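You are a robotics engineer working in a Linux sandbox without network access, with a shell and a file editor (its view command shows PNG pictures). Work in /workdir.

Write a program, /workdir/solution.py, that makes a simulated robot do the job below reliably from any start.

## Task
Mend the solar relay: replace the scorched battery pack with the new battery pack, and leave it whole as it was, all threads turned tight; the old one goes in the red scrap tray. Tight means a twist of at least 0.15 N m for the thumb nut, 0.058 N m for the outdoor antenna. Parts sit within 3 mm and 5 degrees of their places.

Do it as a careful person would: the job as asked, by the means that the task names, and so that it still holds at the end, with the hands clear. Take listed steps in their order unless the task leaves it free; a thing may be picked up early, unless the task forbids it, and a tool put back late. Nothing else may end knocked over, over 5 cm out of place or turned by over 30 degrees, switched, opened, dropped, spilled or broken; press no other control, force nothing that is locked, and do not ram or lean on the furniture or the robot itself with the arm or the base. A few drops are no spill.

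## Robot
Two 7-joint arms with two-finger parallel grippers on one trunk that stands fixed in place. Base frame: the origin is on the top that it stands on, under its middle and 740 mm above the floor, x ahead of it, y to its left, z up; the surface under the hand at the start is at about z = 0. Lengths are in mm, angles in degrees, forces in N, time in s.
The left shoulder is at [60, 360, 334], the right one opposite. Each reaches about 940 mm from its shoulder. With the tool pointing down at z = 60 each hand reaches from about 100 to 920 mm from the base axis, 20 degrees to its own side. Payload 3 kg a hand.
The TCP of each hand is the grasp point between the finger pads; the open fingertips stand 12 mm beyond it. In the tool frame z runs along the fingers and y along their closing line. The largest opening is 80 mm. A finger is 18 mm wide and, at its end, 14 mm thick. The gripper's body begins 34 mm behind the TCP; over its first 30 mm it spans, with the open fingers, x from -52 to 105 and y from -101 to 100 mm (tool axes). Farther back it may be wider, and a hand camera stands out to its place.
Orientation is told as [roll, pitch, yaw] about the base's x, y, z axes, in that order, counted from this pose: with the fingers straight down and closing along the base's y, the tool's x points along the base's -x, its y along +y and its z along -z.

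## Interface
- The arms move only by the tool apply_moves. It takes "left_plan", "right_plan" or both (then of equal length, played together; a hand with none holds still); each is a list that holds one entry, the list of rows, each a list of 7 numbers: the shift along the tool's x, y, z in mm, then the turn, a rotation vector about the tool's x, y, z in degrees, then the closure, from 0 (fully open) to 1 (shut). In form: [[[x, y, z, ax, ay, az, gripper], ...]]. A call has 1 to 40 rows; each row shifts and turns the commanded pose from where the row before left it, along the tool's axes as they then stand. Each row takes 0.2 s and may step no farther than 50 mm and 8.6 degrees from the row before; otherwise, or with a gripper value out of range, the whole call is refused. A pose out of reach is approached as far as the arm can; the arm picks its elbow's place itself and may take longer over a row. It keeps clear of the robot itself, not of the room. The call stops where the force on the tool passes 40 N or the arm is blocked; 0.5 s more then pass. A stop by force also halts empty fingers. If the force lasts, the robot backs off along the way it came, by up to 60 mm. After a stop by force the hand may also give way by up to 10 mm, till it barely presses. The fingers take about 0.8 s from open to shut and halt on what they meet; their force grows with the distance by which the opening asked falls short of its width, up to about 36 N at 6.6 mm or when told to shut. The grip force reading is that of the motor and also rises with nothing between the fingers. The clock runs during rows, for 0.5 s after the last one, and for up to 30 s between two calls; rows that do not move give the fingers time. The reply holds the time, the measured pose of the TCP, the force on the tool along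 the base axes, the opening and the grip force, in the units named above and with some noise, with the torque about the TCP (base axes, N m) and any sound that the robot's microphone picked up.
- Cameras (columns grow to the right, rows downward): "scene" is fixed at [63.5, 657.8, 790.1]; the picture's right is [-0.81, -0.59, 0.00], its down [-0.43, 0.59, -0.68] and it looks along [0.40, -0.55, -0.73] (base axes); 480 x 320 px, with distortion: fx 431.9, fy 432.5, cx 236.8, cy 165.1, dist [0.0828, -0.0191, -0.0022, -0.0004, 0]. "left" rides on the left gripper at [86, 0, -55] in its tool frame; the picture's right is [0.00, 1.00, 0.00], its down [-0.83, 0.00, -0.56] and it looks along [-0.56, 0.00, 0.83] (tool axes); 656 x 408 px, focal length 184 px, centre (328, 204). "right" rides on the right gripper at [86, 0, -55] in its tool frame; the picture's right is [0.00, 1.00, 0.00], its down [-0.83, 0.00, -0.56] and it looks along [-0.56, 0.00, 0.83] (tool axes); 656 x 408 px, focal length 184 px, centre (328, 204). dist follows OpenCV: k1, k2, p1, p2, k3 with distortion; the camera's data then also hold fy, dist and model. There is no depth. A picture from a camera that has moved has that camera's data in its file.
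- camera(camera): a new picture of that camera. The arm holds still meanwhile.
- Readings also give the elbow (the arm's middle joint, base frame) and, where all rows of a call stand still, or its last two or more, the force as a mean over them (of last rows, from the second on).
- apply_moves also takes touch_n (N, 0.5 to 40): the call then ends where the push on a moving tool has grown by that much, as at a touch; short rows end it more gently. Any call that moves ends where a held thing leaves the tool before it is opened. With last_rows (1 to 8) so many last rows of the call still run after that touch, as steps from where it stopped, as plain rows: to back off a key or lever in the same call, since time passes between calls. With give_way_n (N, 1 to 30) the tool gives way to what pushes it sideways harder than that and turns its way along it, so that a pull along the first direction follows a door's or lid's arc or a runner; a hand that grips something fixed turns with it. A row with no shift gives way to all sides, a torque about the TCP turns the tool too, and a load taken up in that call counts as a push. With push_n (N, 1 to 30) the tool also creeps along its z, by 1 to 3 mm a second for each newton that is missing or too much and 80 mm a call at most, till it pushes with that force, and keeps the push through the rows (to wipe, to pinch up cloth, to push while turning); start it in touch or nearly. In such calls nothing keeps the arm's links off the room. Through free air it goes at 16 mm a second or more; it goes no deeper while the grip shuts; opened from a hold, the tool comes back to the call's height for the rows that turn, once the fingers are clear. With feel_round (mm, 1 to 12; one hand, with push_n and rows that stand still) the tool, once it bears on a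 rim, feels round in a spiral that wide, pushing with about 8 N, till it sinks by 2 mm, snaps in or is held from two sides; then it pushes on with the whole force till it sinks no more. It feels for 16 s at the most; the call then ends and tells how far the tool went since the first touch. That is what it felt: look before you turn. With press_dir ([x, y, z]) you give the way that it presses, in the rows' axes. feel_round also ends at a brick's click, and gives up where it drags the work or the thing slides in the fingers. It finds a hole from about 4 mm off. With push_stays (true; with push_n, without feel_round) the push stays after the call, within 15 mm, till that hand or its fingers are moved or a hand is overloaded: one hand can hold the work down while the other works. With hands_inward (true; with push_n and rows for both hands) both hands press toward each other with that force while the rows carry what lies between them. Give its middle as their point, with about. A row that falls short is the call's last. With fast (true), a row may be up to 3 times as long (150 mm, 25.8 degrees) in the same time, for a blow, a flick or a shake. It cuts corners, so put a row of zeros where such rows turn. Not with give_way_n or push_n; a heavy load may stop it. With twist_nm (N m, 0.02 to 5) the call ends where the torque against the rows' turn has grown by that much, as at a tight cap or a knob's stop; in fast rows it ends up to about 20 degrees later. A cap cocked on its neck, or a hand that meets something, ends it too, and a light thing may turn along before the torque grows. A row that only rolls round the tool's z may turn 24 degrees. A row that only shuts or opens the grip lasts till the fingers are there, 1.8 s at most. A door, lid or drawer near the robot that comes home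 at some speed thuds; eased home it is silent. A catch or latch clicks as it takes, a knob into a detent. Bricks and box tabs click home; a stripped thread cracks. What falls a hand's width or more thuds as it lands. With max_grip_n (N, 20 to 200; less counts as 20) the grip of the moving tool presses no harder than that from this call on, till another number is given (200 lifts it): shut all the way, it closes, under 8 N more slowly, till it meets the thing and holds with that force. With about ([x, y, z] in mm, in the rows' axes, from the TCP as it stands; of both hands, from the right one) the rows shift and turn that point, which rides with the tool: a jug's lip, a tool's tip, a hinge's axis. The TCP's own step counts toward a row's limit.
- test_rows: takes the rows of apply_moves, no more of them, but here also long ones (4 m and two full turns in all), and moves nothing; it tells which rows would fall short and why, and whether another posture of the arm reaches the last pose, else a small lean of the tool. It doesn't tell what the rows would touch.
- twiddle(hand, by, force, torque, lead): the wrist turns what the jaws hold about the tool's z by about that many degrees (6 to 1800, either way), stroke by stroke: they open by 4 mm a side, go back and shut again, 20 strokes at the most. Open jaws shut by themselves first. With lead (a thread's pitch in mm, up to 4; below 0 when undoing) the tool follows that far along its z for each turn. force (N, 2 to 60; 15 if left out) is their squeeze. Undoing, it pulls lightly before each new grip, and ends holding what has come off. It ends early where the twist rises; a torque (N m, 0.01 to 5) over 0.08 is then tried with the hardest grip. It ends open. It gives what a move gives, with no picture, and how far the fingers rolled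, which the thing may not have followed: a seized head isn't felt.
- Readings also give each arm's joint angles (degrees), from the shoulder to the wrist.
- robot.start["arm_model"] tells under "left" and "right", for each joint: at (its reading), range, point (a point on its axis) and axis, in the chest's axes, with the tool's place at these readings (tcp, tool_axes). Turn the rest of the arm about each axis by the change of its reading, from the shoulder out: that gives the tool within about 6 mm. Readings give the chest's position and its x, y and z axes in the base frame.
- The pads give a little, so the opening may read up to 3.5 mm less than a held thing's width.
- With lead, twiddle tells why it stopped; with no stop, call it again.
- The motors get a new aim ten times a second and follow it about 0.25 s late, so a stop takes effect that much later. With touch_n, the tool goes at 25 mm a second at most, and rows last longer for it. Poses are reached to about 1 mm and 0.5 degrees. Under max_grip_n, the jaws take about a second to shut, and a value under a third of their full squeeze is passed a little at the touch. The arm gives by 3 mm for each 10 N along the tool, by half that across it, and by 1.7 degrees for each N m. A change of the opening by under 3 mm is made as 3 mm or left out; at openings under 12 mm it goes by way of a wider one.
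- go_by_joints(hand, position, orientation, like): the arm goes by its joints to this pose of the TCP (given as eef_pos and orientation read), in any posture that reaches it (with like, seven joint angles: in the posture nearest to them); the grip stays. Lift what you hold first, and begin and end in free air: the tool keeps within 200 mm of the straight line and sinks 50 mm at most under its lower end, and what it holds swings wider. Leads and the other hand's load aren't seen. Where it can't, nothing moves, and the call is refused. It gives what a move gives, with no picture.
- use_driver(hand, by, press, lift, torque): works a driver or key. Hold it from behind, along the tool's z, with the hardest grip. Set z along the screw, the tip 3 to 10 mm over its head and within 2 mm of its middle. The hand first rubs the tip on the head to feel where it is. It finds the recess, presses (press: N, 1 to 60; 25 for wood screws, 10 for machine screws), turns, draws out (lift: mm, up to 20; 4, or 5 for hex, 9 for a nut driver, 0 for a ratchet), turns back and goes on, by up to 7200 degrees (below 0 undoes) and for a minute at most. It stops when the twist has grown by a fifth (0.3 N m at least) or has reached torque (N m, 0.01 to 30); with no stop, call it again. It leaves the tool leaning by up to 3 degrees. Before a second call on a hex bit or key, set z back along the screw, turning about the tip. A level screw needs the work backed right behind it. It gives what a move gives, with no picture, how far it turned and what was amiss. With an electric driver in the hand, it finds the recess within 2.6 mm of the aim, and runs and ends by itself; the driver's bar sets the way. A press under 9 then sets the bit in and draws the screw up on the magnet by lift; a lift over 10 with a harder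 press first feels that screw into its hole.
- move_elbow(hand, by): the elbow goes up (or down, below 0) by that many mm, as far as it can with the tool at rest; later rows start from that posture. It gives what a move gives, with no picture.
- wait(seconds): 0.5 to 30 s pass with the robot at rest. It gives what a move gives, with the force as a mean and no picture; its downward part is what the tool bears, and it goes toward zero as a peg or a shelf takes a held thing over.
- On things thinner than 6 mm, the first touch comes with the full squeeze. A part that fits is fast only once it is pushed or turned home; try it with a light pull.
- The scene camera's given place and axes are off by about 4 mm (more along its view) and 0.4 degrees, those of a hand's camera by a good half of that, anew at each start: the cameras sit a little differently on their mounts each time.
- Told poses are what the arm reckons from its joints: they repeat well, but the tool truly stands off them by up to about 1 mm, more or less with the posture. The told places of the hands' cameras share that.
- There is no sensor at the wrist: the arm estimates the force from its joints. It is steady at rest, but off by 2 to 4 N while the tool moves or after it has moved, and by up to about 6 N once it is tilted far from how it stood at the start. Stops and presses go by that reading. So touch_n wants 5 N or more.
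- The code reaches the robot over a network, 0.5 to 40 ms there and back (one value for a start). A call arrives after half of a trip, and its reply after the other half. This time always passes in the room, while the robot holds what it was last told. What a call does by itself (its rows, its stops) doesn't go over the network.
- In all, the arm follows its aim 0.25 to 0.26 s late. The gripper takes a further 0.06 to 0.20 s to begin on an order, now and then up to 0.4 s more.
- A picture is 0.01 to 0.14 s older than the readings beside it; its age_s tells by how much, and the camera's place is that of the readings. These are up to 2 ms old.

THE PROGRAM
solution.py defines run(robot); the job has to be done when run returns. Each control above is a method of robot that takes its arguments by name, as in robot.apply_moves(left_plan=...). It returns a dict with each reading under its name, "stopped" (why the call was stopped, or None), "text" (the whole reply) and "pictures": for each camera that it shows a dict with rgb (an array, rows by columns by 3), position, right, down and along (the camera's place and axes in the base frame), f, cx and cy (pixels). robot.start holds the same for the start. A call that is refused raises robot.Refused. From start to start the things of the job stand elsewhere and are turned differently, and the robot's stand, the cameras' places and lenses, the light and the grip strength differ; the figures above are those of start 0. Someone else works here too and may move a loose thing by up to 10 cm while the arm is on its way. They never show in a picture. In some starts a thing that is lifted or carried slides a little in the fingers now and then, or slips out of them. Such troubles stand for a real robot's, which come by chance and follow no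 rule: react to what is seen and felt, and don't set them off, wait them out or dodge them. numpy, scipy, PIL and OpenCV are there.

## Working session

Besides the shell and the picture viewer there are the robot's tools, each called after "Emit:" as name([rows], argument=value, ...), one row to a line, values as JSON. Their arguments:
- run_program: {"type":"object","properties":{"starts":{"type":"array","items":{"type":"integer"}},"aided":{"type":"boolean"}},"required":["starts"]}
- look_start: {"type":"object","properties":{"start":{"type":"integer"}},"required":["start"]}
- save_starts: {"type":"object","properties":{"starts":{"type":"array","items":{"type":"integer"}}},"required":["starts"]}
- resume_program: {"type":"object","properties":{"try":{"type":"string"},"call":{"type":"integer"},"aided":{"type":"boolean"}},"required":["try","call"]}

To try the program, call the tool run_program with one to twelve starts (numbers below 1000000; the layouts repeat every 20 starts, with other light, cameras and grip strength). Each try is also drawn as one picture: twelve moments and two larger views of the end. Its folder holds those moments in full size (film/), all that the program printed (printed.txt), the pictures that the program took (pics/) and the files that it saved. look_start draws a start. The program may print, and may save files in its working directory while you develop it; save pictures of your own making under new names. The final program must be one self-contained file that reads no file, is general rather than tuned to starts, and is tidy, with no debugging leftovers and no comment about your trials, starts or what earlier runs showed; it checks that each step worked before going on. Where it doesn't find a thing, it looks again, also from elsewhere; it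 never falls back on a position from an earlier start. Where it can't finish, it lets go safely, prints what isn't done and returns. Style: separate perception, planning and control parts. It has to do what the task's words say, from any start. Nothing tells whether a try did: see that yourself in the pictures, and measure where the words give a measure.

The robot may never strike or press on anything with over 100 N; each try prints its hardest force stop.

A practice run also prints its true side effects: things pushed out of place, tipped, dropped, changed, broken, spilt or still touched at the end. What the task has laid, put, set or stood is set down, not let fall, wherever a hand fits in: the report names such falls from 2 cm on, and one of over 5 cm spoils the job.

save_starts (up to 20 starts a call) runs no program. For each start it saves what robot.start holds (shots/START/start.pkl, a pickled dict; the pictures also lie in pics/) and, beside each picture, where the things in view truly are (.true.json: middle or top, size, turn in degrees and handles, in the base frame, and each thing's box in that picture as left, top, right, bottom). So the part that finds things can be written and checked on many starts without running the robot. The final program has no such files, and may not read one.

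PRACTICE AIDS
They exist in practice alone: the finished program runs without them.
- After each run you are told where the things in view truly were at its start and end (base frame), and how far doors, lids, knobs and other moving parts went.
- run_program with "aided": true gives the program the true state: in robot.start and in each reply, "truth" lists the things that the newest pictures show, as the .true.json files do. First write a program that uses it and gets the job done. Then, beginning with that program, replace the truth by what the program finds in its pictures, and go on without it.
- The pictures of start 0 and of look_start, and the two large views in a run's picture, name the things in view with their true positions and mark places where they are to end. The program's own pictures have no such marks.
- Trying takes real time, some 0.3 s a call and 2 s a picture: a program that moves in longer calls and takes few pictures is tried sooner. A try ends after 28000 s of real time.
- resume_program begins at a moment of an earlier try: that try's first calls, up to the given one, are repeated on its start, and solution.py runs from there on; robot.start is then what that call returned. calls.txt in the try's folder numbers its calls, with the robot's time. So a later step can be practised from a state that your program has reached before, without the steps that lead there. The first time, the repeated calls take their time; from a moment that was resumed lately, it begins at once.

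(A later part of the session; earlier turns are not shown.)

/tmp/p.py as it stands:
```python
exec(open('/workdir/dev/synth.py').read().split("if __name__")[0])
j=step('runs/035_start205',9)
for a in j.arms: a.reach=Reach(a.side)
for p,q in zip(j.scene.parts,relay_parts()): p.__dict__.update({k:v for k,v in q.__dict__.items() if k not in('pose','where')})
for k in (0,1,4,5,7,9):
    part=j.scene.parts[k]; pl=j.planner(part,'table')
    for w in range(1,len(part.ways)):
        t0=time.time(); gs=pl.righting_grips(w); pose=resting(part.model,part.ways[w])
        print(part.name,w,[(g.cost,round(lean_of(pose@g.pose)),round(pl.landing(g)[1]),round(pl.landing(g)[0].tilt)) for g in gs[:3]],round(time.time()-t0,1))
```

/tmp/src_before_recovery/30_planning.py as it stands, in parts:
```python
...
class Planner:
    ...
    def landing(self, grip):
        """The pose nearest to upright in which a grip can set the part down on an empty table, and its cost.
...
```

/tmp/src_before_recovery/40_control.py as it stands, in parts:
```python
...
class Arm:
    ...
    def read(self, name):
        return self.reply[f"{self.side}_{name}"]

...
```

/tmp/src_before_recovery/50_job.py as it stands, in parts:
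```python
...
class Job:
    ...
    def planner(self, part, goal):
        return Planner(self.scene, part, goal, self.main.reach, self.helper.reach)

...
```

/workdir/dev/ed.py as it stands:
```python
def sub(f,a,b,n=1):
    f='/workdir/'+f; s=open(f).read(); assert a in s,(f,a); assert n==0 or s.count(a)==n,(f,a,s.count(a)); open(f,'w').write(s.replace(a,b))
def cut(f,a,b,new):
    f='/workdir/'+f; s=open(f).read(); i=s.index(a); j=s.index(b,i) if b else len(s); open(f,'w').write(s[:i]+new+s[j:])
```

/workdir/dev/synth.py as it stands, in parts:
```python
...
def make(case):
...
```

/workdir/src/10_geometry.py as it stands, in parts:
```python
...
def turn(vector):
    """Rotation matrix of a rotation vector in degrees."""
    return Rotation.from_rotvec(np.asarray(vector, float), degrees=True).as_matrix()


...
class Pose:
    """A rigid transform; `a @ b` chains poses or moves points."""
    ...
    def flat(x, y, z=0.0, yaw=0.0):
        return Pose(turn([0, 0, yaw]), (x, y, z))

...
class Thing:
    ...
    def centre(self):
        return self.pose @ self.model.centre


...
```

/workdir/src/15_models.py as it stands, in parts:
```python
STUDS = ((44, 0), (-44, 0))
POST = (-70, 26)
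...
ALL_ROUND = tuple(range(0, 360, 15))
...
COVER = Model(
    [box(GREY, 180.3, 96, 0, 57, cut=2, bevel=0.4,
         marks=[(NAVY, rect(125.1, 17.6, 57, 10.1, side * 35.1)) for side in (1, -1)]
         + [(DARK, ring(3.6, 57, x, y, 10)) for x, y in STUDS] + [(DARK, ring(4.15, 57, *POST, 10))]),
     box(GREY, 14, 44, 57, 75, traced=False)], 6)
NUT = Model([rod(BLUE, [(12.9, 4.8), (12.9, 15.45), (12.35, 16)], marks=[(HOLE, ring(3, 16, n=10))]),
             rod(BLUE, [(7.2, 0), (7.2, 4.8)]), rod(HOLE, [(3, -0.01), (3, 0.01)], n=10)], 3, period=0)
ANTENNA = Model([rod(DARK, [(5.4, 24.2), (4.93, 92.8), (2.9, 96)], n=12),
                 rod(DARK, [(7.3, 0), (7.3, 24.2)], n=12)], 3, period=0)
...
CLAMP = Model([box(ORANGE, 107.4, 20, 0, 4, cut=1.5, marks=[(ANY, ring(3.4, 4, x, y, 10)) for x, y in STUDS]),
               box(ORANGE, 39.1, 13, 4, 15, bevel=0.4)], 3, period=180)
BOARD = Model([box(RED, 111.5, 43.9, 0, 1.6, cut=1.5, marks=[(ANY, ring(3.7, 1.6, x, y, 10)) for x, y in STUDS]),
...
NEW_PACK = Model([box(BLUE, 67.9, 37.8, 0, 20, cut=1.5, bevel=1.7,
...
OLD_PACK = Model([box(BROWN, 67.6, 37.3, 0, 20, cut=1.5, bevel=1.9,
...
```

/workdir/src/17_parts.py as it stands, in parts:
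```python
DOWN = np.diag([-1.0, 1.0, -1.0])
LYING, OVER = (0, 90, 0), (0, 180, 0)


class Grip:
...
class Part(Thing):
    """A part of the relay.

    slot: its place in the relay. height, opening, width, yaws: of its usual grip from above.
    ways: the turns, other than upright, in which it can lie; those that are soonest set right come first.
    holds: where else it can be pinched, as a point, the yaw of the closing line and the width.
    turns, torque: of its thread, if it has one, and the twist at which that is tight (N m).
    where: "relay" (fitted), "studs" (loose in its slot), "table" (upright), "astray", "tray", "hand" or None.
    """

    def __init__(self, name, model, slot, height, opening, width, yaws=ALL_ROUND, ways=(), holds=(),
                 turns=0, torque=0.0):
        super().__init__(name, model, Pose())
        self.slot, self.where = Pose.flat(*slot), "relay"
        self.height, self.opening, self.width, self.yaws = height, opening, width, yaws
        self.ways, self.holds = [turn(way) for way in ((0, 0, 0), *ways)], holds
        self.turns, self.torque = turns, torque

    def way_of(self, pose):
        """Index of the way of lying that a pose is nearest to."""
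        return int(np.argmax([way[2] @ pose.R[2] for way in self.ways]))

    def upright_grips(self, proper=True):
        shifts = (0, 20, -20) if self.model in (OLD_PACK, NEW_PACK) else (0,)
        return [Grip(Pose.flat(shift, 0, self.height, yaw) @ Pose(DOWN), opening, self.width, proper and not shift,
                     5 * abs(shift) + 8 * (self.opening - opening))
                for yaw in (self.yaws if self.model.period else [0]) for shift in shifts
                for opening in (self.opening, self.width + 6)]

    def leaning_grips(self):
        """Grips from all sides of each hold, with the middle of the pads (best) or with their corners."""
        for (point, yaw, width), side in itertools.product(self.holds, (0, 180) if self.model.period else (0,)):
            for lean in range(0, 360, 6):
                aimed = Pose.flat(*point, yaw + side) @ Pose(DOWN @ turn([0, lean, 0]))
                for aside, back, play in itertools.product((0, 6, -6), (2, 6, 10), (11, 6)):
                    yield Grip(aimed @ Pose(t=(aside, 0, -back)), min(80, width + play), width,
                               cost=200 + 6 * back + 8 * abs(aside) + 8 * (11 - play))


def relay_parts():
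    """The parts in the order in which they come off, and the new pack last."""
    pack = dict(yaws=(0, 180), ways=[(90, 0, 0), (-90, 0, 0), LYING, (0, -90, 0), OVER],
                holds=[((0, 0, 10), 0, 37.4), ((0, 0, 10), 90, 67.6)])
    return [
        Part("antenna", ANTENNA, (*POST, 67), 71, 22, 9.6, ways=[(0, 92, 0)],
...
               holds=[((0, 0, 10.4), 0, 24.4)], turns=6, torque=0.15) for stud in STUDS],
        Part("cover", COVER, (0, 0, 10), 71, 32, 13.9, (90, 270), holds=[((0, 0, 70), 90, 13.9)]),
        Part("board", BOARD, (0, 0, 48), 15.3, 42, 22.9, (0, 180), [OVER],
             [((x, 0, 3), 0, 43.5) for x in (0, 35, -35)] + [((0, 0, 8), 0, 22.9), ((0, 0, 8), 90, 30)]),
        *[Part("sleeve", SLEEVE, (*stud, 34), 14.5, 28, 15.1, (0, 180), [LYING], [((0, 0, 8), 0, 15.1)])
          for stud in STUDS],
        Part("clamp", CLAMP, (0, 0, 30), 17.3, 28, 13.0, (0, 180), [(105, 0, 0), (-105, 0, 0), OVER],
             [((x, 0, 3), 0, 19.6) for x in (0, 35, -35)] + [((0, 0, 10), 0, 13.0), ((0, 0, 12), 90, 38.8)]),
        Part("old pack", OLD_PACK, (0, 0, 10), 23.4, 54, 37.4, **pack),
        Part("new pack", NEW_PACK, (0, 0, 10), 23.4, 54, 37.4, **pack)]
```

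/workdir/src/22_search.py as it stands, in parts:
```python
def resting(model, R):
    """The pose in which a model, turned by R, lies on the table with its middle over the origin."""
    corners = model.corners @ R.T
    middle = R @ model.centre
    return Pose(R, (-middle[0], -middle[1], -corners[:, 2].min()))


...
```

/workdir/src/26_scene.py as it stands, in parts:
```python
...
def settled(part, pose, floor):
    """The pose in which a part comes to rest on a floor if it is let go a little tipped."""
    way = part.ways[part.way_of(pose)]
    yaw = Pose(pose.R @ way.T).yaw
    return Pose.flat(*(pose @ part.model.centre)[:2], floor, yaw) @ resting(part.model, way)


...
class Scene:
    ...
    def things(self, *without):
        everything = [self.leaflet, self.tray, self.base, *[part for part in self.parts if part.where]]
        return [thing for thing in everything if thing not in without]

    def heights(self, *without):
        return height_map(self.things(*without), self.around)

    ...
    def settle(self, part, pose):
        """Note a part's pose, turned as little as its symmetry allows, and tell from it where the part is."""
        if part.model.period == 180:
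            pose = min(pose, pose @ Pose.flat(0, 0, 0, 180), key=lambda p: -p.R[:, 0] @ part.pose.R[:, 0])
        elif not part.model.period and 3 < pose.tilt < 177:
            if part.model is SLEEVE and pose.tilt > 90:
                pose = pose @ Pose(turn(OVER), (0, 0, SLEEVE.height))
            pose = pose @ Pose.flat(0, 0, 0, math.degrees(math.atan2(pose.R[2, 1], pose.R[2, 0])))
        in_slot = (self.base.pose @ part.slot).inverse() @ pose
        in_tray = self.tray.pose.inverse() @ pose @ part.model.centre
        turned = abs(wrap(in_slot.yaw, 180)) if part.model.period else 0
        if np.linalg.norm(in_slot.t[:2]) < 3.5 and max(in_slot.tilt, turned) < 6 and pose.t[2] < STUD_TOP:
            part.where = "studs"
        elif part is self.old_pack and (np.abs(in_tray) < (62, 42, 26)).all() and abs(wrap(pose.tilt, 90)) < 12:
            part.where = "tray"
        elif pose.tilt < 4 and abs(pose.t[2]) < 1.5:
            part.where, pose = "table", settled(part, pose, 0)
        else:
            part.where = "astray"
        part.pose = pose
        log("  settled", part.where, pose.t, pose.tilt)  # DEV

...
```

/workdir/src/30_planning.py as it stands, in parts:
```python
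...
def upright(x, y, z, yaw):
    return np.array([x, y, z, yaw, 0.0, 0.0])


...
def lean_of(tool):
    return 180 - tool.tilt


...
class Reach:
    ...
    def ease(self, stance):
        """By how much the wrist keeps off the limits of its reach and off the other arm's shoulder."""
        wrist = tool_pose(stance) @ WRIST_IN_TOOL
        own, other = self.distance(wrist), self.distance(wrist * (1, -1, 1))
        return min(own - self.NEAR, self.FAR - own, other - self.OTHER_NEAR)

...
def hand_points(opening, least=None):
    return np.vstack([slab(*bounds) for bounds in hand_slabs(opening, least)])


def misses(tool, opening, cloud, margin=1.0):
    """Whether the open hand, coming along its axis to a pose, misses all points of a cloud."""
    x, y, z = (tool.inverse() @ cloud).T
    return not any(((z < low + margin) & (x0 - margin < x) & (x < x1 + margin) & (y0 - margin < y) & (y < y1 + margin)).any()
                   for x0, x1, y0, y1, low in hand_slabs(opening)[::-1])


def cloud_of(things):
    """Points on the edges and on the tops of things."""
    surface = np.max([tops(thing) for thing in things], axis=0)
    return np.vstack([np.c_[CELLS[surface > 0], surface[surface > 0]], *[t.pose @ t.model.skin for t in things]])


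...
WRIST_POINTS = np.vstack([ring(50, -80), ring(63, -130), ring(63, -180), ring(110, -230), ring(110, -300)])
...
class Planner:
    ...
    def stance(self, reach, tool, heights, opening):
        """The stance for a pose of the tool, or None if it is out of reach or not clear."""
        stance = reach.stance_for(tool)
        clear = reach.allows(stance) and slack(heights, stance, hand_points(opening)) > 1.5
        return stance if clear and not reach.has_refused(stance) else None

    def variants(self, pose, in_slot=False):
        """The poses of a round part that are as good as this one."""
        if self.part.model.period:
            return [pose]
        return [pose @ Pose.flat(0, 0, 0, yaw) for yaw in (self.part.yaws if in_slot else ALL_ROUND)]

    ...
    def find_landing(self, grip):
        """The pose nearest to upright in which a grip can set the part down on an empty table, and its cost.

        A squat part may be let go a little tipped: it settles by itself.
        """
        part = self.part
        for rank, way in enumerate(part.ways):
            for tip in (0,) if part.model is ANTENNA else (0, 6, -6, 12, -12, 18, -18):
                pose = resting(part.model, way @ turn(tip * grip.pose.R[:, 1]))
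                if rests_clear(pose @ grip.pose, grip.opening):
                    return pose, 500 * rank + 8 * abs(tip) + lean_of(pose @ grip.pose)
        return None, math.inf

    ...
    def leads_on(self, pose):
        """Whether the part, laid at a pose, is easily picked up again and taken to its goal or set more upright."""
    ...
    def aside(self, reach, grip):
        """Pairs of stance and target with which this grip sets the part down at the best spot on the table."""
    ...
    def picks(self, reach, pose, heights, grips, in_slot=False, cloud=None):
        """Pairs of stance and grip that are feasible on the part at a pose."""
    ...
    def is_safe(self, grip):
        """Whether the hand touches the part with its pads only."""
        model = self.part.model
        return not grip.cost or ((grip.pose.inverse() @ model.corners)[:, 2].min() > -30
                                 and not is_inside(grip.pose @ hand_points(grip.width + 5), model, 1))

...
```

```bash
cd /workdir; cat > /tmp/e.py <<'EOF'
exec(open('/workdir/dev/ed.py').read())
sub('src/30_planning.py','''            for tip in (0,) if part.model is ANTENNA else (0, 6, -6, 12, -12, 18, -18):
''','''            most = min(part.tip, 18) if rank else part.tip
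            for tip in sorted(range(-most, most + 1, 6), key=abs):
''')
sub('src/17_parts.py','''ways=(), holds=(),
                 turns=0, torque=0.0):''','''ways=(), holds=(),
                 tip=0, turns=0, torque=0.0):''')
sub('src/17_parts.py','''        self.turns, self.torque = turns, torque''','''        self.tip, self.turns, self.torque = tip, turns, torque''')
sub('src/17_parts.py','''    turns, torque: of its thread''','''    tip: the greatest tilt at which it may be let go on the table and still settles upright.
    turns, torque: of its thread''')
cut('src/17_parts.py','    pack = dict(',None,'''    pack = dict(yaws=(0, 180), ways=[(90, 0, 0), (-90, 0, 0), LYING, (0, -90, 0), OVER],
                holds=[((0, 0, 10), 0, 37.4), ((0, 0, 10), 90, 67.6)], tip=24)
    return [
        Part("antenna", ANTENNA, (*POST, 67), 71, 22, 9.6, ways=[(0, 92, 0)],
             holds=[((0, 0, z), 0, 9.6) for z in (78, 55)], turns=3, torque=0.058),
        *[Part("thumb nut", NUT, (*stud, 67), 14.5, 32, 24.4, ways=[LYING, (0, 40, 0), OVER],
               holds=[((0, 0, 10.4), 0, 24.4)], tip=18, turns=6, torque=0.15) for stud in STUDS],
        Part("cover", COVER, (0, 0, 10), 71, 32, 13.9, (90, 270), holds=[((0, 0, 70), 90, 13.9)], tip=6),
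        Part("board", BOARD, (0, 0, 48), 15.3, 42, 22.9, (0, 180), [OVER],
             [((x, 0, 3), 0, 43.5) for x in (0, 35, -35)] + [((0, 0, 8), 0, 22.9), ((0, 0, 8), 90, 30)], 18),
        *[Part("sleeve", SLEEVE, (*stud, 34), 14.5, 28, 15.1, (0, 180), [LYING], [((0, 0, 8), 0, 15.1)], 24)
          for stud in STUDS],
        Part("clamp", CLAMP, (0, 0, 30), 17.3, 28, 13.0, (0, 180), [(105, 0, 0), (-105, 0, 0), OVER],
             [((x, 0, 3), 0, 19.6) for x in (0, 35, -35)] + [((0, 0, 10), 0, 13.0), ((0, 0, 12), 90, 38.8)], 42),
        Part("old pack", OLD_PACK, (0, 0, 10), 23.4, 54, 37.4, **pack),
        Part("new pack", NEW_PACK, (0, 0, 10), 23.4, 54, 37.4, **pack)]


''')
EOF
python3 /tmp/e.py; python3 /tmp/p.py | grep clamp;  time OMP_NUM_THREADS=1 python3 dev/synth.py 1,2,3,5,6,7,8,9,10,11,12,13,14,15,16,17,18 1 | cut -c1-130
```

```text
clamp 1 [(308, 51, 222, 24), (348, 51, 222, 24), (308, 45, 270, 30)] 0.2
clamp 2 [(308, 51, 222, 24), (348, 51, 222, 24), (308, 45, 270, 30)] 0.2
clamp 3 [] 0.8
1 antenna {'nogrip': 1, 'ok': 11}
2 thumb nut {'ok': 12}
3 thumb nut {'ok': 11, 'nogrip': 1}
5 board {'ok': 8, 'nogrip': 4}
6 sleeve {'ok': 12}
7 sleeve {'ok': 7, 'nogrip': 5}
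8 clamp {'ok': 10, 'nogrip': 2}
9 old pack {'ok': 9, 'nogrip': 3}
10 new pack {'ok': 10, 'nogrip': 2}
11 clamp {'ok': 12}
12 sleeve {'ok': 11, 'nogrip': 1}
13 sleeve {'ok': 11, 'nogrip': 1}
14 board {'ok': 11, 'nogrip': 1}
15 cover {'ok': 12}
16 thumb nut {'ok': 11, 'nogrip': 1}
17 thumb nut {'ok': 12}
18 antenna {'ok': 9, 'nogrip': 3}
205 1 1 nogrip antenna astray inbase [-110, 12, 37] tilt 137
207 18 1018 nogrip antenna astray inbase [-18, 93, 6] tilt 92
230 18 6018 nogrip antenna astray inbase [-85, -105, 6] tilt 92
231 18 7018 nogrip antenna astray inbase [11, 91, 6] tilt 92
237 14 10014 nogrip board astray inbase [-194, -46, 6] tilt 180
232 5 8005 nogrip board astray inbase [-9, 39, 22] tilt 152
228 5 5005 nogrip board astray inbase [13, 16, 56] tilt 88
231 5 7005 nogrip board astray inbase [14, 35, 22] tilt 167
233 5 9005 nogrip board astray inbase [17, 75, 13] tilt 9
222 8 3008 nogrip clamp astray inbase [-14, 20, 37] tilt 90
233 8 9008 nogrip clamp astray inbase [-7, -46, 22] tilt 134
238 10 11010 nogrip new pack astray inbase [-189, -5, 10] tilt 180
207 10 1010 nogrip new pack astray inbase [-291, -31, 10] tilt 180
232 9 8009 nogrip old pack astray inbase [-18, 22, 29] tilt 90
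207 9 1009 nogrip old pack astray inbase [-22, 5, 32] tilt 91
231 9 7009 nogrip old pack astray inbase [0, -20, 22] tilt 4
207 12 1012 nogrip sleeve astray inbase [-115, -57, 8] tilt 90
222 7 3007 nogrip sleeve astray inbase [-38, -58, 12] tilt 80
233 7 9007 nogrip sleeve astray inbase [-44, -21, 17] tilt 0
231 7 7007 nogrip sleeve astray inbase [-46, 29, 17] tilt 0
228 7 5007 nogrip sleeve astray inbase [-49, -18, 17] tilt 0
230 7 6007 nogrip sleeve astray inbase [-72, 2, 18] tilt 90
232 13 8013 nogrip sleeve astray inbase [103, 37, 8] tilt 90
222 3 3003 nogrip thumb nut astray inbase [-27, -29, 80] tilt 90
222 16 3016 nogrip thumb nut astray inbase [-7, -77, 8] tilt 180
real	5m28.591s
user	10m33.198s
sys	0m2.543s
```

```bash
cd /workdir; cat > dev/why.py <<'EOF'
exec(open('/workdir/dev/synth.py').read().split("if __name__")[0])
def why(a):
    n,s,seed=a.split(':'); j,part,goal=make((f'runs/035_start{n}',int(s),int(seed))); pl=j.planner(part,goal); sc=j.scene; out=[]
    near=[t for t in sc.things(part,sc.leaflet) if np.linalg.norm(t.centre-part.centre)<t.model.radius+150]
    cloud=cloud_of(near); h=sc.heights(part,*near); gs=[*part.upright_grips(False),*part.leaning_grips()]; t0=time.time()
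    free=[(v@g.pose,g) for v in pl.variants(part.pose) for g in gs if lean_of(v@g.pose)<56 and abs((v@g.pose).R[2,1])<.55 and misses(v@g.pose,g.opening,cloud) and ((v@g.pose)@hand_points(g.opening))[:,2].min()>1.5]
    o=[(r,s_,g) for r in (pl.main,pl.helper) for s_,g in pl.picks(r,part.pose,h,gs,cloud=cloud)]; safe=[x for x in o if pl.is_safe(x[2])]
    land=sorted(safe,key=lambda x:pl.landing(x[2])[1]); t1=time.time()
    res=[(round(pl.landing(g)[1]) if pl.landing(g)[0] else None,bool(pl.aside(r,g))) for r,s_,g in land[:2]+land[-1:]]
    return f'{a} {part.name} c {part.centre.round()} free {len(free)} reach {len(o)} safe {len(safe)} {res} t {t1-t0:.0f} {time.time()-t1:.0f} near '+','.join(f'{t.name}{np.linalg.norm(t.centre-part.centre):.0f}' for t in near if t.name!='relay' and getattr(t,"where","")!='relay')
with Pool(2) as p:
    for r in p.imap(why,sys.argv[1:]): print(r)
EOF
OMP_NUM_THREADS=1 python3 dev/why.py 205:1:1 207:18:1018 230:18:6018 231:18:7018 233:5:9005 238:10:11010 232:9:8009 231:9:7009 207:12:1012 222:7:3007 233:7:9007 231:7:7007 228:7:5007 230:7:6007 232:13:8013 222:3:3003 222:16:3016
```

```text
205:1:1 antenna c [420. 253.  37.] free 302 reach 317 safe 48 [(None, False), (None, False), (None, False)] t 5 0 near new pack122
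207:18:1018 antenna c [ 353. -158.    6.] free 0 reach 0 safe 0 [] t 4 0 near 
230:18:6018 antenna c [473.  42.   6.] free 96 reach 0 safe 0 [] t 6 0 near 
231:18:7018 antenna c [438.  62.   6.] free 0 reach 0 safe 0 [] t 4 0 near 
233:5:9005 board c [322.  29.  13.] free 0 reach 0 safe 0 [] t 1 0 near antenna72,thumb nut92
238:10:11010 new pack c [386. 256.  10.] free 418 reach 642 safe 642 [(650, False), (650, False), (2530, True)] t 1 6 near thumb nut64,sleeve156,sleeve101
232:9:8009 old pack c [308.  58.  29.] free 0 reach 0 safe 0 [] t 0 0 near antenna126,thumb nut162,board207,new pack176
231:9:7009 old pack c [330.  91.  22.] free 0 reach 0 safe 0 [] t 1 0 near antenna154,thumb nut103,thumb nut144,cover196,board178,sleeve157
207:12:1012 sleeve c [252.  -5.   8.] free 0 reach 0 safe 0 [] t 2 0 near thumb nut68,board79,sleeve145
222:7:3007 sleeve c [257. 124.  12.] free 24 reach 8 safe 8 [(None, False), (None, False), (None, False)] t 2 0 near thumb nut150,thumb nut89,sleeve45,new pack108
233:7:9007 sleeve c [294. 138.  17.] free 0 reach 0 safe 0 [] t 3 0 near antenna161,thumb nut126,sleeve134,new pack138
231:7:7007 sleeve c [385. 128.  17.] free 0 reach 0 safe 0 [] t 3 0 near antenna123,thumb nut148,thumb nut157,board183,sleeve93,new pack179
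228:7:5007 sleeve c [362. 213.  17.] free 0 reach 0 safe 0 [] t 3 0 near antenna124,cover216,sleeve99,new pack163
230:7:6007 sleeve c [463. -58.  18.] free 0 reach 0 safe 0 [] t 1 0 near tray176,antenna146,sleeve126
232:13:8013 sleeve c [260. -55.   8.] free 0 reach 0 safe 0 [] t 2 0 near antenna127,thumb nut78
222:3:3003 thumb nut c [275.  96.  80.] free 0 reach 0 safe 0 [] t 2 0 near antenna166,thumb nut164,new pack151
222:16:3016 thumb nut c [221. 113.   8.] free 32 reach 0 safe 0 [] t 4 0 near 
```

```bash
cd /workdir; cat > /tmp/e.py <<'EOF'
exec(open('/workdir/dev/ed.py').read())
sub('src/17_parts.py','''        for (point, yaw, width), side in itertools.product(self.holds, (0, 180) if self.model.period else (0,)):
            for lean in range(0, 360, 6):
                aimed = Pose.flat(*point, yaw + side) @ Pose(DOWN @ turn([0, lean, 0]))
''','''        for (point, closing, width), side in itertools.product(self.holds, (0, 180)):
            for lean in range(0, 360, 6) if self.model.period else (0,) if closing is ENDWISE else range(0, 181, 6):
                aimed = Pose(turn(closing) @ turn([0, 0, side]) @ DOWN @ turn([0, lean, 0]), point)
''')
sub('src/17_parts.py','''LYING, OVER = (0, 90, 0), (0, 180, 0)
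''','''LYING, OVER = (0, 90, 0), (0, 180, 0)
ACROSS, ALONG, ENDWISE = (0, 0, 0), (0, 0, 90), (90, 0, 0)
''')
sub('src/17_parts.py','as a point, the yaw of the closing line and the width','as a point, the direction of the closing line and the width')
cut('src/17_parts.py','    pack = dict(',None,'''    pack = dict(yaws=(0, 180), ways=[(90, 0, 0), (-90, 0, 0), LYING, (0, -90, 0), OVER], tip=24,
                holds=[((0, 0, 10), ACROSS, 37.4), ((0, 0, 10), ALONG, 67.6), ((0, 0, 10), ENDWISE, 19.6)])
    return [
        Part("antenna", ANTENNA, (*POST, 67), 71, 22, 9.6, ways=[(0, 92, 0)], turns=3, torque=0.058,
             holds=[((0, 0, 78), ACROSS, 9.6), ((0, 0, 55), ACROSS, 9.8), ((0, 0, 12), ACROSS, 14)]),
        *[Part("thumb nut", NUT, (*stud, 67), 14.5, 32, 24.4, ways=[LYING, (0, 40, 0), OVER], tip=18, turns=6,
               torque=0.15, holds=[((0, 0, 10.4), ACROSS, 24.4), ((0, 0, 8), ENDWISE, 15.6)]) for stud in STUDS],
        Part("cover", COVER, (0, 0, 10), 71, 32, 13.9, (90, 270), tip=6, holds=[((0, 0, 70), ALONG, 13.9)]),
        Part("board", BOARD, (0, 0, 48), 15.3, 42, 22.9, (0, 180), [OVER], tip=18,
             holds=[((0, 0, 8), ACROSS, 22.9), ((0, 0, 8), ALONG, 30), *[((x, 0, 3), ACROSS, 43.5) for x in (0, 45, -45)]]),
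        *[Part("sleeve", SLEEVE, (*stud, 34), 14.5, 28, 15.1, (0, 180), [LYING], tip=24,
               holds=[((0, 0, 8), ACROSS, 15.1), ((0, 0, 7), ENDWISE, 13.6)]) for stud in STUDS],
        Part("clamp", CLAMP, (0, 0, 30), 17.3, 28, 13.0, (0, 180), [(105, 0, 0), (-105, 0, 0), OVER], tip=42,
             holds=[((0, 0, 10), ACROSS, 13), ((0, 0, 12), ALONG, 38.8), *[((x, 0, 3), ACROSS, 19.6) for x in (0, 42, -42)]]),
        Part("old pack", OLD_PACK, (0, 0, 10), 23.4, 54, 37.4, **pack),
        Part("new pack", NEW_PACK, (0, 0, 10), 23.4, 54, 37.4, **pack)]


''')
sub('src/17_parts.py','''def relay_parts():''','''def flipped(sleeve):
    """The same pose of a sleeve, whose ends are alike, counted from its other end."""
    return sleeve @ Pose(turn(OVER), (0, 0, SLEEVE.height))


def relay_parts():''')
sub('src/26_scene.py','pose = pose @ Pose(turn(OVER), (0, 0, SLEEVE.height))','pose = flipped(pose)')
sub('src/30_planning.py','''        return [pose @ Pose.flat(0, 0, 0, yaw) for yaw in (self.part.yaws if in_slot else ALL_ROUND)]''','''        ends = [pose, flipped(pose)] if self.part.model is SLEEVE and pose.tilt > 45 else [pose]
        return [end @ Pose.flat(0, 0, 0, yaw) for end in ends for yaw in (self.part.yaws if in_slot else ALL_ROUND)]''')
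EOF
python3 /tmp/e.py; cat > /tmp/p.py <<'EOF'
exec(open('/workdir/dev/synth.py').read().split("if __name__")[0])
j,part,goal=make(('runs/035_start238',10,11010)); pl=j.planner(part,goal)
g=pl.righting_grips(5)[0]; lying=pl.landing(g)[0]; print(lying.tilt,part.way_of(lying),lean_of(lying@g.pose),(lying@g.pose@hand_points(g.opening))[:,2].min(),(lying@g.pose@WRIST_POINTS)[:,2].min())
n=collections.Counter()
for r in (pl.main,pl.helper):
  for spot in pl.spots()[::5]:
    st=pl.stance(r,spot@lying@g.pose,pl.roomy,g.opening); n[r.sign,st is not None, st is not None and r.ease(st)>35 and pl.leads_on(settled(part,spot@lying,0))]+=1
print(n)
for w in (1,2):
  for g2 in pl.righting_grips(w):
    t=resting(part.model,part.ways[w])@g2.pose; print(w,lean_of(t),(t@hand_points(g2.opening))[:,2].min(),(t@WRIST_POINTS)[:,2].min())
EOF
python3 /tmp/p.py
```

```text
101.99999999999999 1 30.00000000000003 11.710079299584873 73.15494302825579
Counter({(1, False, False): 3020, (-1, False, False): 2651, (-1, True, False): 404, (1, True, False): 36, (-1, True, True): 1})
1 53.99999999999997 7.76250292192136 31.34982298757526
1 53.99999999999997 5.411361912751467 28.998681978405365
1 48.0 8.196912932550285 39.2879908729921
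1 53.99999999999997 3.0602209035815733 26.64754096923547
2 53.99999999999997 7.76250292192136 31.34982298757526
2 53.99999999999997 5.411361912751467 28.998681978405365
2 48.0 8.196912932550292 39.2879908729921
2 53.99999999999997 3.0602209035815733 26.64754096923547
```

```bash
cd /workdir && ls && wc -l src/*.py && cat build.sh && ls dev && ls runs | tail -20
```

```text
__pycache__
build.sh
dev
pics
runs
shots
solution.py
src
start0
    37 src/00_head.py
   159 src/10_geometry.py
    40 src/15_models.py
    80 src/17_parts.py
   262 src/20_vision.py
   135 src/22_search.py
    79 src/24_table.py
   208 src/26_scene.py
   400 src/30_planning.py
   185 src/40_control.py
   476 src/50_job.py
  2061 total
#!/bin/sh
# ./build.sh dev | final
cd /workdir
if [ "$1" = final ]; then cat src/*.py | grep -v '# DEV$' > solution.py; else cat src/*.py dev/wrap.py > solution.py; fi
python3 -m py_compile solution.py && wc -l solution.py
ba.py
base.py
common.py
drops.sh
e1.py
e10.py
e11.py
e12.py
e13.py
e14.py
e15.py
e16.py
e2.py
e3.py
e4.py
e5.py
e6.py
e7.py
e8.py
e9.py
ed.py
ev.sh
landings.py
lg.py
loc.py
loc.sh
mont.py
plan.py
refine.py
reg.py
reg2.py
resume.py
rt.py
s1.py
s2.py
s3.py
shapes.py
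synth.py
t1.py
t2.py
t3.py
t4.py
t5.py
t6.py
t7.py
t8.py
thr.py
thr2.py
vis.py
why.py
wrap.py
x_curve.py
x_drop.py
035_start233
035_start237
035_start238
036_start231
037_start240
037_start241
037_start242
037_start244
037_start246
037_start247
037_start251
037_start254
037_start255
037_start256
037_start257
037_start259
038_start301
038_start302
038_start303
038_start304
```

```bash
cd /workdir && cat src/00_head.py src/10_geometry.py src/15_models.py src/17_parts.py
```

```text
"""Mend the solar relay: open it, swap the battery pack and close it again.

The program has five parts:
  geometry    rigid poses and solid models of the things on the table
  perception  finds those models in the pictures of the hand cameras
  planning    chooses arms, grips, carrying heights and places to lay parts
  control     turns goals into rows for one arm
  job         the steps of the repair, each checked before the next
Lengths are in mm, angles in degrees, forces in N.
"""
import contextlib
import functools
import itertools
import math

import cv2
import numpy as np
from scipy.spatial import ConvexHull
from scipy.spatial.transform import Rotation


class Trouble(Exception):
    """A step has failed."""


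class Retry(Trouble):
    """Something is not as it was thought to be; the move has to be planned anew."""


class Blocked(Trouble):
    """The arm was stopped on a way that should have been free."""


class Lost(Trouble):
    """The hand no longer holds what it should."""


# =============================================================================
# Geometry
# =============================================================================

def turn(vector):
    """Rotation matrix of a rotation vector in degrees."""
    return Rotation.from_rotvec(np.asarray(vector, float), degrees=True).as_matrix()


def wrap(angle, period=360.0):
    return (angle + period / 2) % period - period / 2


def unit(v):
    return v / np.maximum(np.linalg.norm(v, axis=-1, keepdims=True), 1e-9)


class Pose:
    """A rigid transform; `a @ b` chains poses or moves points."""

    def __init__(self, R=None, t=(0, 0, 0)):
        self.R = np.eye(3) if R is None else R
        self.t = np.array(t, float)

    @staticmethod
    def flat(x, y, z=0.0, yaw=0.0):
        return Pose(turn([0, 0, yaw]), (x, y, z))

    def __matmul__(self, other):
        if isinstance(other, Pose):
            return Pose(self.R @ other.R, self.R @ other.t + self.t)
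        return np.asarray(other, float) @ self.R.T + self.t

    def inverse(self):
        return Pose(self.R.T, -self.R.T @ self.t)

    def shifted(self, x=0.0, y=0.0, z=0.0):
        return Pose(self.R, self.t + (x, y, z))

    @property
    def yaw(self):
        return math.degrees(math.atan2(self.R[1, 0], self.R[0, 0]))

    @property
    def tilt(self):
        return math.degrees(math.acos(np.clip(self.R[2, 2], -1, 1)))


(WOOD, GREY, WHITE, DARK, HOLE, BLUE, NAVY, RED, ORANGE, BROWN, SOOT, YELLOW, ANY, HAND) = range(14)


def ring(radius, z, x=0.0, y=0.0, n=20):
    a = np.arange(n) * 2 * np.pi / n
    return np.c_[x + radius * np.cos(a), y + radius * np.sin(a), np.full(n, float(z))]


def rect(lx, ly, z, x=0.0, y=0.0, cut=0.0):
    """A level rectangle, anticlockwise, with its corners cut off by `cut`."""
    a, b = lx / 2, ly / 2
    half = [(a, cut - b), (a, b - cut), (a - cut, b), (cut - a, b)] if cut else [(a, -b), (a, b)]
    return np.array([(x + s * p, y + s * q, z) for s in (1, -1) for p, q in half], float)


def along_edge(a, b, spacing):
    n = max(1, round(float(np.linalg.norm(b - a)) / spacing))
    return a + np.outer((np.arange(n) + 0.5) / n, b - a)


class Solid:
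    """A convex body lofted through level outlines. Marks are patches on its top."""

    def __init__(self, colour, *outlines, marks=(), traced=True):
        self.colour, self.outlines, self.marks, self.traced = colour, outlines, marks, traced
        self.corners = np.vstack(outlines)
        self.centre = self.corners.mean(0)
        self.radius = np.linalg.norm(self.corners - self.centre, axis=1).max()
        n = len(outlines[0])
        self.faces = [outlines[0][::-1], outlines[-1]]
        for low, high in zip(outlines, outlines[1:]):
            self.faces += [np.array([low[i], low[(i + 1) % n], high[(i + 1) % n], high[i]]) for i in range(n)]
        self.normals = unit(np.array([np.cross(f[2] - f[0], f[1] - f[-1]) * -1 for f in self.faces]))
        self.offsets = np.array([f[0] @ m for f, m in zip(self.faces, self.normals)])

    def edges(self):
        """Each edge as its two ends and the normals of the faces that meet there."""
        n, levels, normals = len(self.outlines[0]), len(self.outlines), self.normals
        for k, outline in enumerate(self.outlines):
            for i in range(n):
                below = normals[0] if k == 0 else normals[2 + (k - 1) * n + i]
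                above = normals[1] if k == levels - 1 else normals[2 + k * n + i]
                yield outline[i], outline[(i + 1) % n], below, above
                if k < levels - 1:
                    yield outline[i], self.outlines[k + 1][i], above, normals[2 + k * n + (i - 1) % n]
        for _, outline in self.marks:
            for a, b in zip(outline, np.roll(outline, -1, 0)):
                yield a, b, normals[1], -normals[1]

    def colour_at(self, points, on_top):
        colours = np.full(len(points), self.colour)
        for colour, outline in self.marks:
            sides = np.roll(outline, -1, 0) - outline
            gap = points[:, None, :2] - outline[:, :2]
            inside = (sides[:, 0] * gap[..., 1] - sides[:, 1] * gap[..., 0] >= 0).all(1)
            colours[inside & on_top] = colour
        return colours

    def hit(self, origin, rays):
        """Where rays enter the body: distance (inf for a miss) and face."""
        slope = rays @ self.normals.T
        slope[np.abs(slope) < 1e-9] = 1e-9
        reach = (self.offsets - self.normals @ origin) / slope
        entering = np.where(slope < 0, reach, -np.inf)
        near, far = entering.max(1), np.where(slope > 0, reach, np.inf).min(1)
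        return np.where((near < far) & (near > 0), near, np.inf), entering.argmax(1)


class Model:
    """Solids that form one rigid part. Its origin is the middle of its underside."""

    def __init__(self, solids, spacing=4.0, period=360.0):
        self.solids, self.period = solids, period
        self.colour = solids[0].colour
        self.corners = np.vstack([s.corners for s in solids])
        self.centre = (self.corners.min(0) + self.corners.max(0)) / 2
        self.radius = np.linalg.norm(self.corners - self.centre, axis=1).max()
        self.height = self.corners[:, 2].max()
        self.skin = np.vstack([along_edge(a, b, spacing) for s in solids for face in s.faces
                               for a, b in zip(face, np.roll(face, -1, 0))])
        rows = [(p, unit(b - a), n1, n2) for s in solids if s.traced for a, b, n1, n2 in s.edges()
                for p in along_edge(a, b, spacing)]
        self.points, self.tangents, self.left, self.right = np.array(rows).reshape(-1, 4, 3).transpose(1, 0, 2)


class Thing:
    """A model at a pose in the base frame."""

    def __init__(self, name, model, pose):
        self.name, self.model, self.pose = name, model, pose

    def at(self, pose):
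        return Thing(self.name, self.model, pose)

    @property
    def centre(self):
        return self.pose @ self.model.centre


def box(colour, lx, ly, z0, z1, x=0.0, y=0.0, cut=0.0, bevel=0.0, **options):
    outlines = [rect(lx, ly, z0, x, y, cut), rect(lx, ly, z1 - bevel, x, y, cut)]
    if bevel:
        outlines.append(rect(lx - 2 * bevel, ly - 2 * bevel, z1, x, y, cut))
    return Solid(colour, *outlines, **options)


def rod(colour, profile, x=0.0, y=0.0, n=20, **options):
    """A round body from (radius, height) pairs."""
    return Solid(colour, *[ring(r, z, x, y, n) for r, z in profile], **options)


STUDS = ((44, 0), (-44, 0))
POST = (-70, 26)
STUD_TOP = 76
PITCH = 1.0
ALL_ROUND = tuple(range(0, 360, 15))

BASE = Model(
    [box(GREY, 184.3, 100, 5, 10, cut=3, bevel=0.7, marks=[(ANY, rect(72, 41.6, 10))])]
    + [box(DARK, 164.3, 3.4, 10, 13.35, y=side * 42.3) for side in (1, -1)]
    + [box(DARK, 3.4, 80, 10, 13.35, x=side * 84.4) for side in (1, -1)]
    + [rod(ANY, [(4.6, 10), (4.6, STUD_TOP)], x, y, 10, traced=False) for x, y in (*STUDS, POST)], 6)
COVER = Model(
    [box(GREY, 180.3, 96, 0, 57, cut=2, bevel=0.4,
         marks=[(NAVY, rect(125.1, 17.6, 57, 10.1, side * 35.1)) for side in (1, -1)]
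         + [(DARK, ring(3.6, 57, x, y, 10)) for x, y in STUDS] + [(DARK, ring(4.15, 57, *POST, 10))]),
     box(GREY, 14, 44, 57, 75, traced=False)], 6)
NUT = Model([rod(BLUE, [(12.9, 4.8), (12.9, 15.45), (12.35, 16)], marks=[(HOLE, ring(3, 16, n=10))]),
             rod(BLUE, [(7.2, 0), (7.2, 4.8)]), rod(HOLE, [(3, -0.01), (3, 0.01)], n=10)], 3, period=0)
ANTENNA = Model([rod(DARK, [(5.4, 24.2), (4.93, 92.8), (2.9, 96)], n=12),
                 rod(DARK, [(7.3, 0), (7.3, 24.2)], n=12)], 3, period=0)
SLEEVE = Model([rod(WHITE, [(8, 0), (8, 14)], marks=[(HOLE, ring(3.4, 14, n=10))]),
                rod(HOLE, [(3.4, -0.01), (3.4, 0.01)], n=10)], 2.5, period=0)
CLAMP = Model([box(ORANGE, 107.4, 20, 0, 4, cut=1.5, marks=[(ANY, ring(3.4, 4, x, y, 10)) for x, y in STUDS]),
               box(ORANGE, 39.1, 13, 4, 15, bevel=0.4)], 3, period=180)
BOARD = Model([box(RED, 111.5, 43.9, 0, 1.6, cut=1.5, marks=[(ANY, ring(3.7, 1.6, x, y, 10)) for x, y in STUDS]),
               box(RED, 30.5, 23.9, 1.6, 12.25, marks=[(WHITE, rect(30.3, 23.7, 12.25))])], 4, period=180)
NEW_PACK = Model([box(BLUE, 67.9, 37.8, 0, 20, cut=1.5, bevel=1.7,
                      marks=[(WHITE, rect(39.3, 20, 20, -7)), (YELLOW, rect(7.7, 16.6, 20, 22.6))])], 3)
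OLD_PACK = Model([box(BROWN, 67.6, 37.3, 0, 20, cut=1.5, bevel=1.9,
                      marks=[(WHITE, rect(23, 20, 20, -15.3)), (SOOT, ring(12.5, 20, 13.5))])], 3)
TRAY_FLOOR = 4
TRAY = Model([box(RED, 139.3, 99.5, 0, TRAY_FLOOR, cut=3, traced=False)]
             + [box(RED, 135, 3.3, TRAY_FLOOR, 23.6, y=side * 48.1) for side in (1, -1)]
             + [box(RED, 3.3, 95, TRAY_FLOOR, 23.6, x=side * 68) for side in (1, -1)], 6, period=180)
LEAFLET = Model([Solid(GREY, rect(420, 170, 0, y=-11), rect(420, 2, 265, y=39))], 14)
MAST = Model([rod(ANY, [(55, 0), (55, 60)]), box(ANY, 190, 64, 60, 107, x=-27), box(ANY, 140, 44, 107, 900, x=-60)], 50)
SHOULDER = Model([rod(ANY, [(100, 0), (100, 900)])], 50)
FIXTURES = [Thing("mast", MAST, Pose()), *[Thing("shoulder", SHOULDER, Pose.flat(60, y)) for y in (360, -360)]]


DOWN = np.diag([-1.0, 1.0, -1.0])
LYING, OVER = (0, 90, 0), (0, 180, 0)
ACROSS, ALONG, ENDWISE = (0, 0, 0), (0, 0, 90), (90, 0, 0)


class Grip:
    """The tool's pose in a part's frame, with the jaws' opening on the way there and their reading on the part.

    proper: the part can be fitted with it. cost: how much less it is liked than the usual grip.
    """

    def __init__(self, pose, opening, width, proper=False, cost=0.0):
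        self.pose, self.opening, self.width, self.proper, self.cost = pose, opening, width, proper, cost


class Part(Thing):
    """A part of the relay.

    slot: its place in the relay. height, opening, width, yaws: of its usual grip from above.
    ways: the turns, other than upright, in which it can lie; those that are soonest set right come first.
    holds: where else it can be pinched, as a point, the direction of the closing line and the width.
    tip: the greatest tilt at which it may be let go on the table and still settles upright.
    turns, torque: of its thread, if it has one, and the twist at which that is tight (N m).
    where: "relay" (fitted), "studs" (loose in its slot), "table" (upright), "astray", "tray", "hand" or None.
    """

    def __init__(self, name, model, slot, height, opening, width, yaws=ALL_ROUND, ways=(), holds=(),
                 tip=0, turns=0, torque=0.0):
        super().__init__(name, model, Pose())
        self.slot, self.where = Pose.flat(*slot), "relay"
        self.height, self.opening, self.width, self.yaws = height, opening, width, yaws
        self.ways, self.holds = [turn(way) for way in ((0, 0, 0), *ways)], holds
        self.tip, self.turns, self.torque = tip, turns, torque

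    def way_of(self, pose):
        """Index of the way of lying that a pose is nearest to."""
        return int(np.argmax([way[2] @ pose.R[2] for way in self.ways]))

    def upright_grips(self, proper=True):
        shifts = (0, 20, -20) if self.model in (OLD_PACK, NEW_PACK) else (0,)
        return [Grip(Pose.flat(shift, 0, self.height, yaw) @ Pose(DOWN), opening, self.width, proper and not shift,
                     5 * abs(shift) + 8 * (self.opening - opening))
                for yaw in (self.yaws if self.model.period else [0]) for shift in shifts
                for opening in (self.opening, self.width + 6)]

    def leaning_grips(self):
        """Grips from all sides of each hold, with the middle of the pads (best) or with their corners."""
        for (point, closing, width), side in itertools.product(self.holds, (0, 180)):
            for lean in range(0, 360, 6) if self.model.period else (0,) if closing is ENDWISE else range(0, 181, 6):
                aimed = Pose(turn(closing) @ turn([0, 0, side]) @ DOWN @ turn([0, lean, 0]), point)
                for aside, back, play in itertools.product((0, 6, -6), (2, 6, 10), (11, 6)):
                    yield Grip(aimed @ Pose(t=(aside, 0, -back)), min(80, width + play), width,
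                               cost=200 + 6 * back + 8 * abs(aside) + 8 * (11 - play))


def flipped(sleeve):
    """The same pose of a sleeve, whose ends are alike, counted from its other end."""
    return sleeve @ Pose(turn(OVER), (0, 0, SLEEVE.height))


def relay_parts():
    """The parts in the order in which they come off, and the new pack last."""
    pack = dict(yaws=(0, 180), ways=[(90, 0, 0), (-90, 0, 0), LYING, (0, -90, 0), OVER], tip=24,
                holds=[((0, 0, 10), ACROSS, 37.4), ((0, 0, 10), ALONG, 67.6), ((0, 0, 10), ENDWISE, 19.6)])
    return [
        Part("antenna", ANTENNA, (*POST, 67), 71, 22, 9.6, ways=[(0, 92, 0)], turns=3, torque=0.058,
             holds=[((0, 0, 78), ACROSS, 9.6), ((0, 0, 55), ACROSS, 9.8), ((0, 0, 12), ACROSS, 14)]),
        *[Part("thumb nut", NUT, (*stud, 67), 14.5, 32, 24.4, ways=[LYING, (0, 40, 0), OVER], tip=18, turns=6,
               torque=0.15, holds=[((0, 0, 10.4), ACROSS, 24.4), ((0, 0, 8), ENDWISE, 15.6)]) for stud in STUDS],
        Part("cover", COVER, (0, 0, 10), 71, 32, 13.9, (90, 270), tip=6, holds=[((0, 0, 70), ALONG, 13.9)]),
        Part("board", BOARD, (0, 0, 48), 15.3, 42, 22.9, (0, 180), [OVER], tip=18,
             holds=[((0, 0, 8), ACROSS, 22.9), ((0, 0, 8), ALONG, 30), *[((x, 0, 3), ACROSS, 43.5) for x in (0, 45, -45)]]),
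        *[Part("sleeve", SLEEVE, (*stud, 34), 14.5, 28, 15.1, (0, 180), [LYING], tip=24,
               holds=[((0, 0, 8), ACROSS, 15.1), ((0, 0, 7), ENDWISE, 13.6)]) for stud in STUDS],
        Part("clamp", CLAMP, (0, 0, 30), 17.3, 28, 13.0, (0, 180), [(105, 0, 0), (-105, 0, 0), OVER], tip=42,
             holds=[((0, 0, 10), ACROSS, 13), ((0, 0, 12), ALONG, 38.8), *[((x, 0, 3), ACROSS, 19.6) for x in (0, 42, -42)]]),
        Part("old pack", OLD_PACK, (0, 0, 10), 23.4, 54, 37.4, **pack),
        Part("new pack", NEW_PACK, (0, 0, 10), 23.4, 54, 37.4, **pack)]
```

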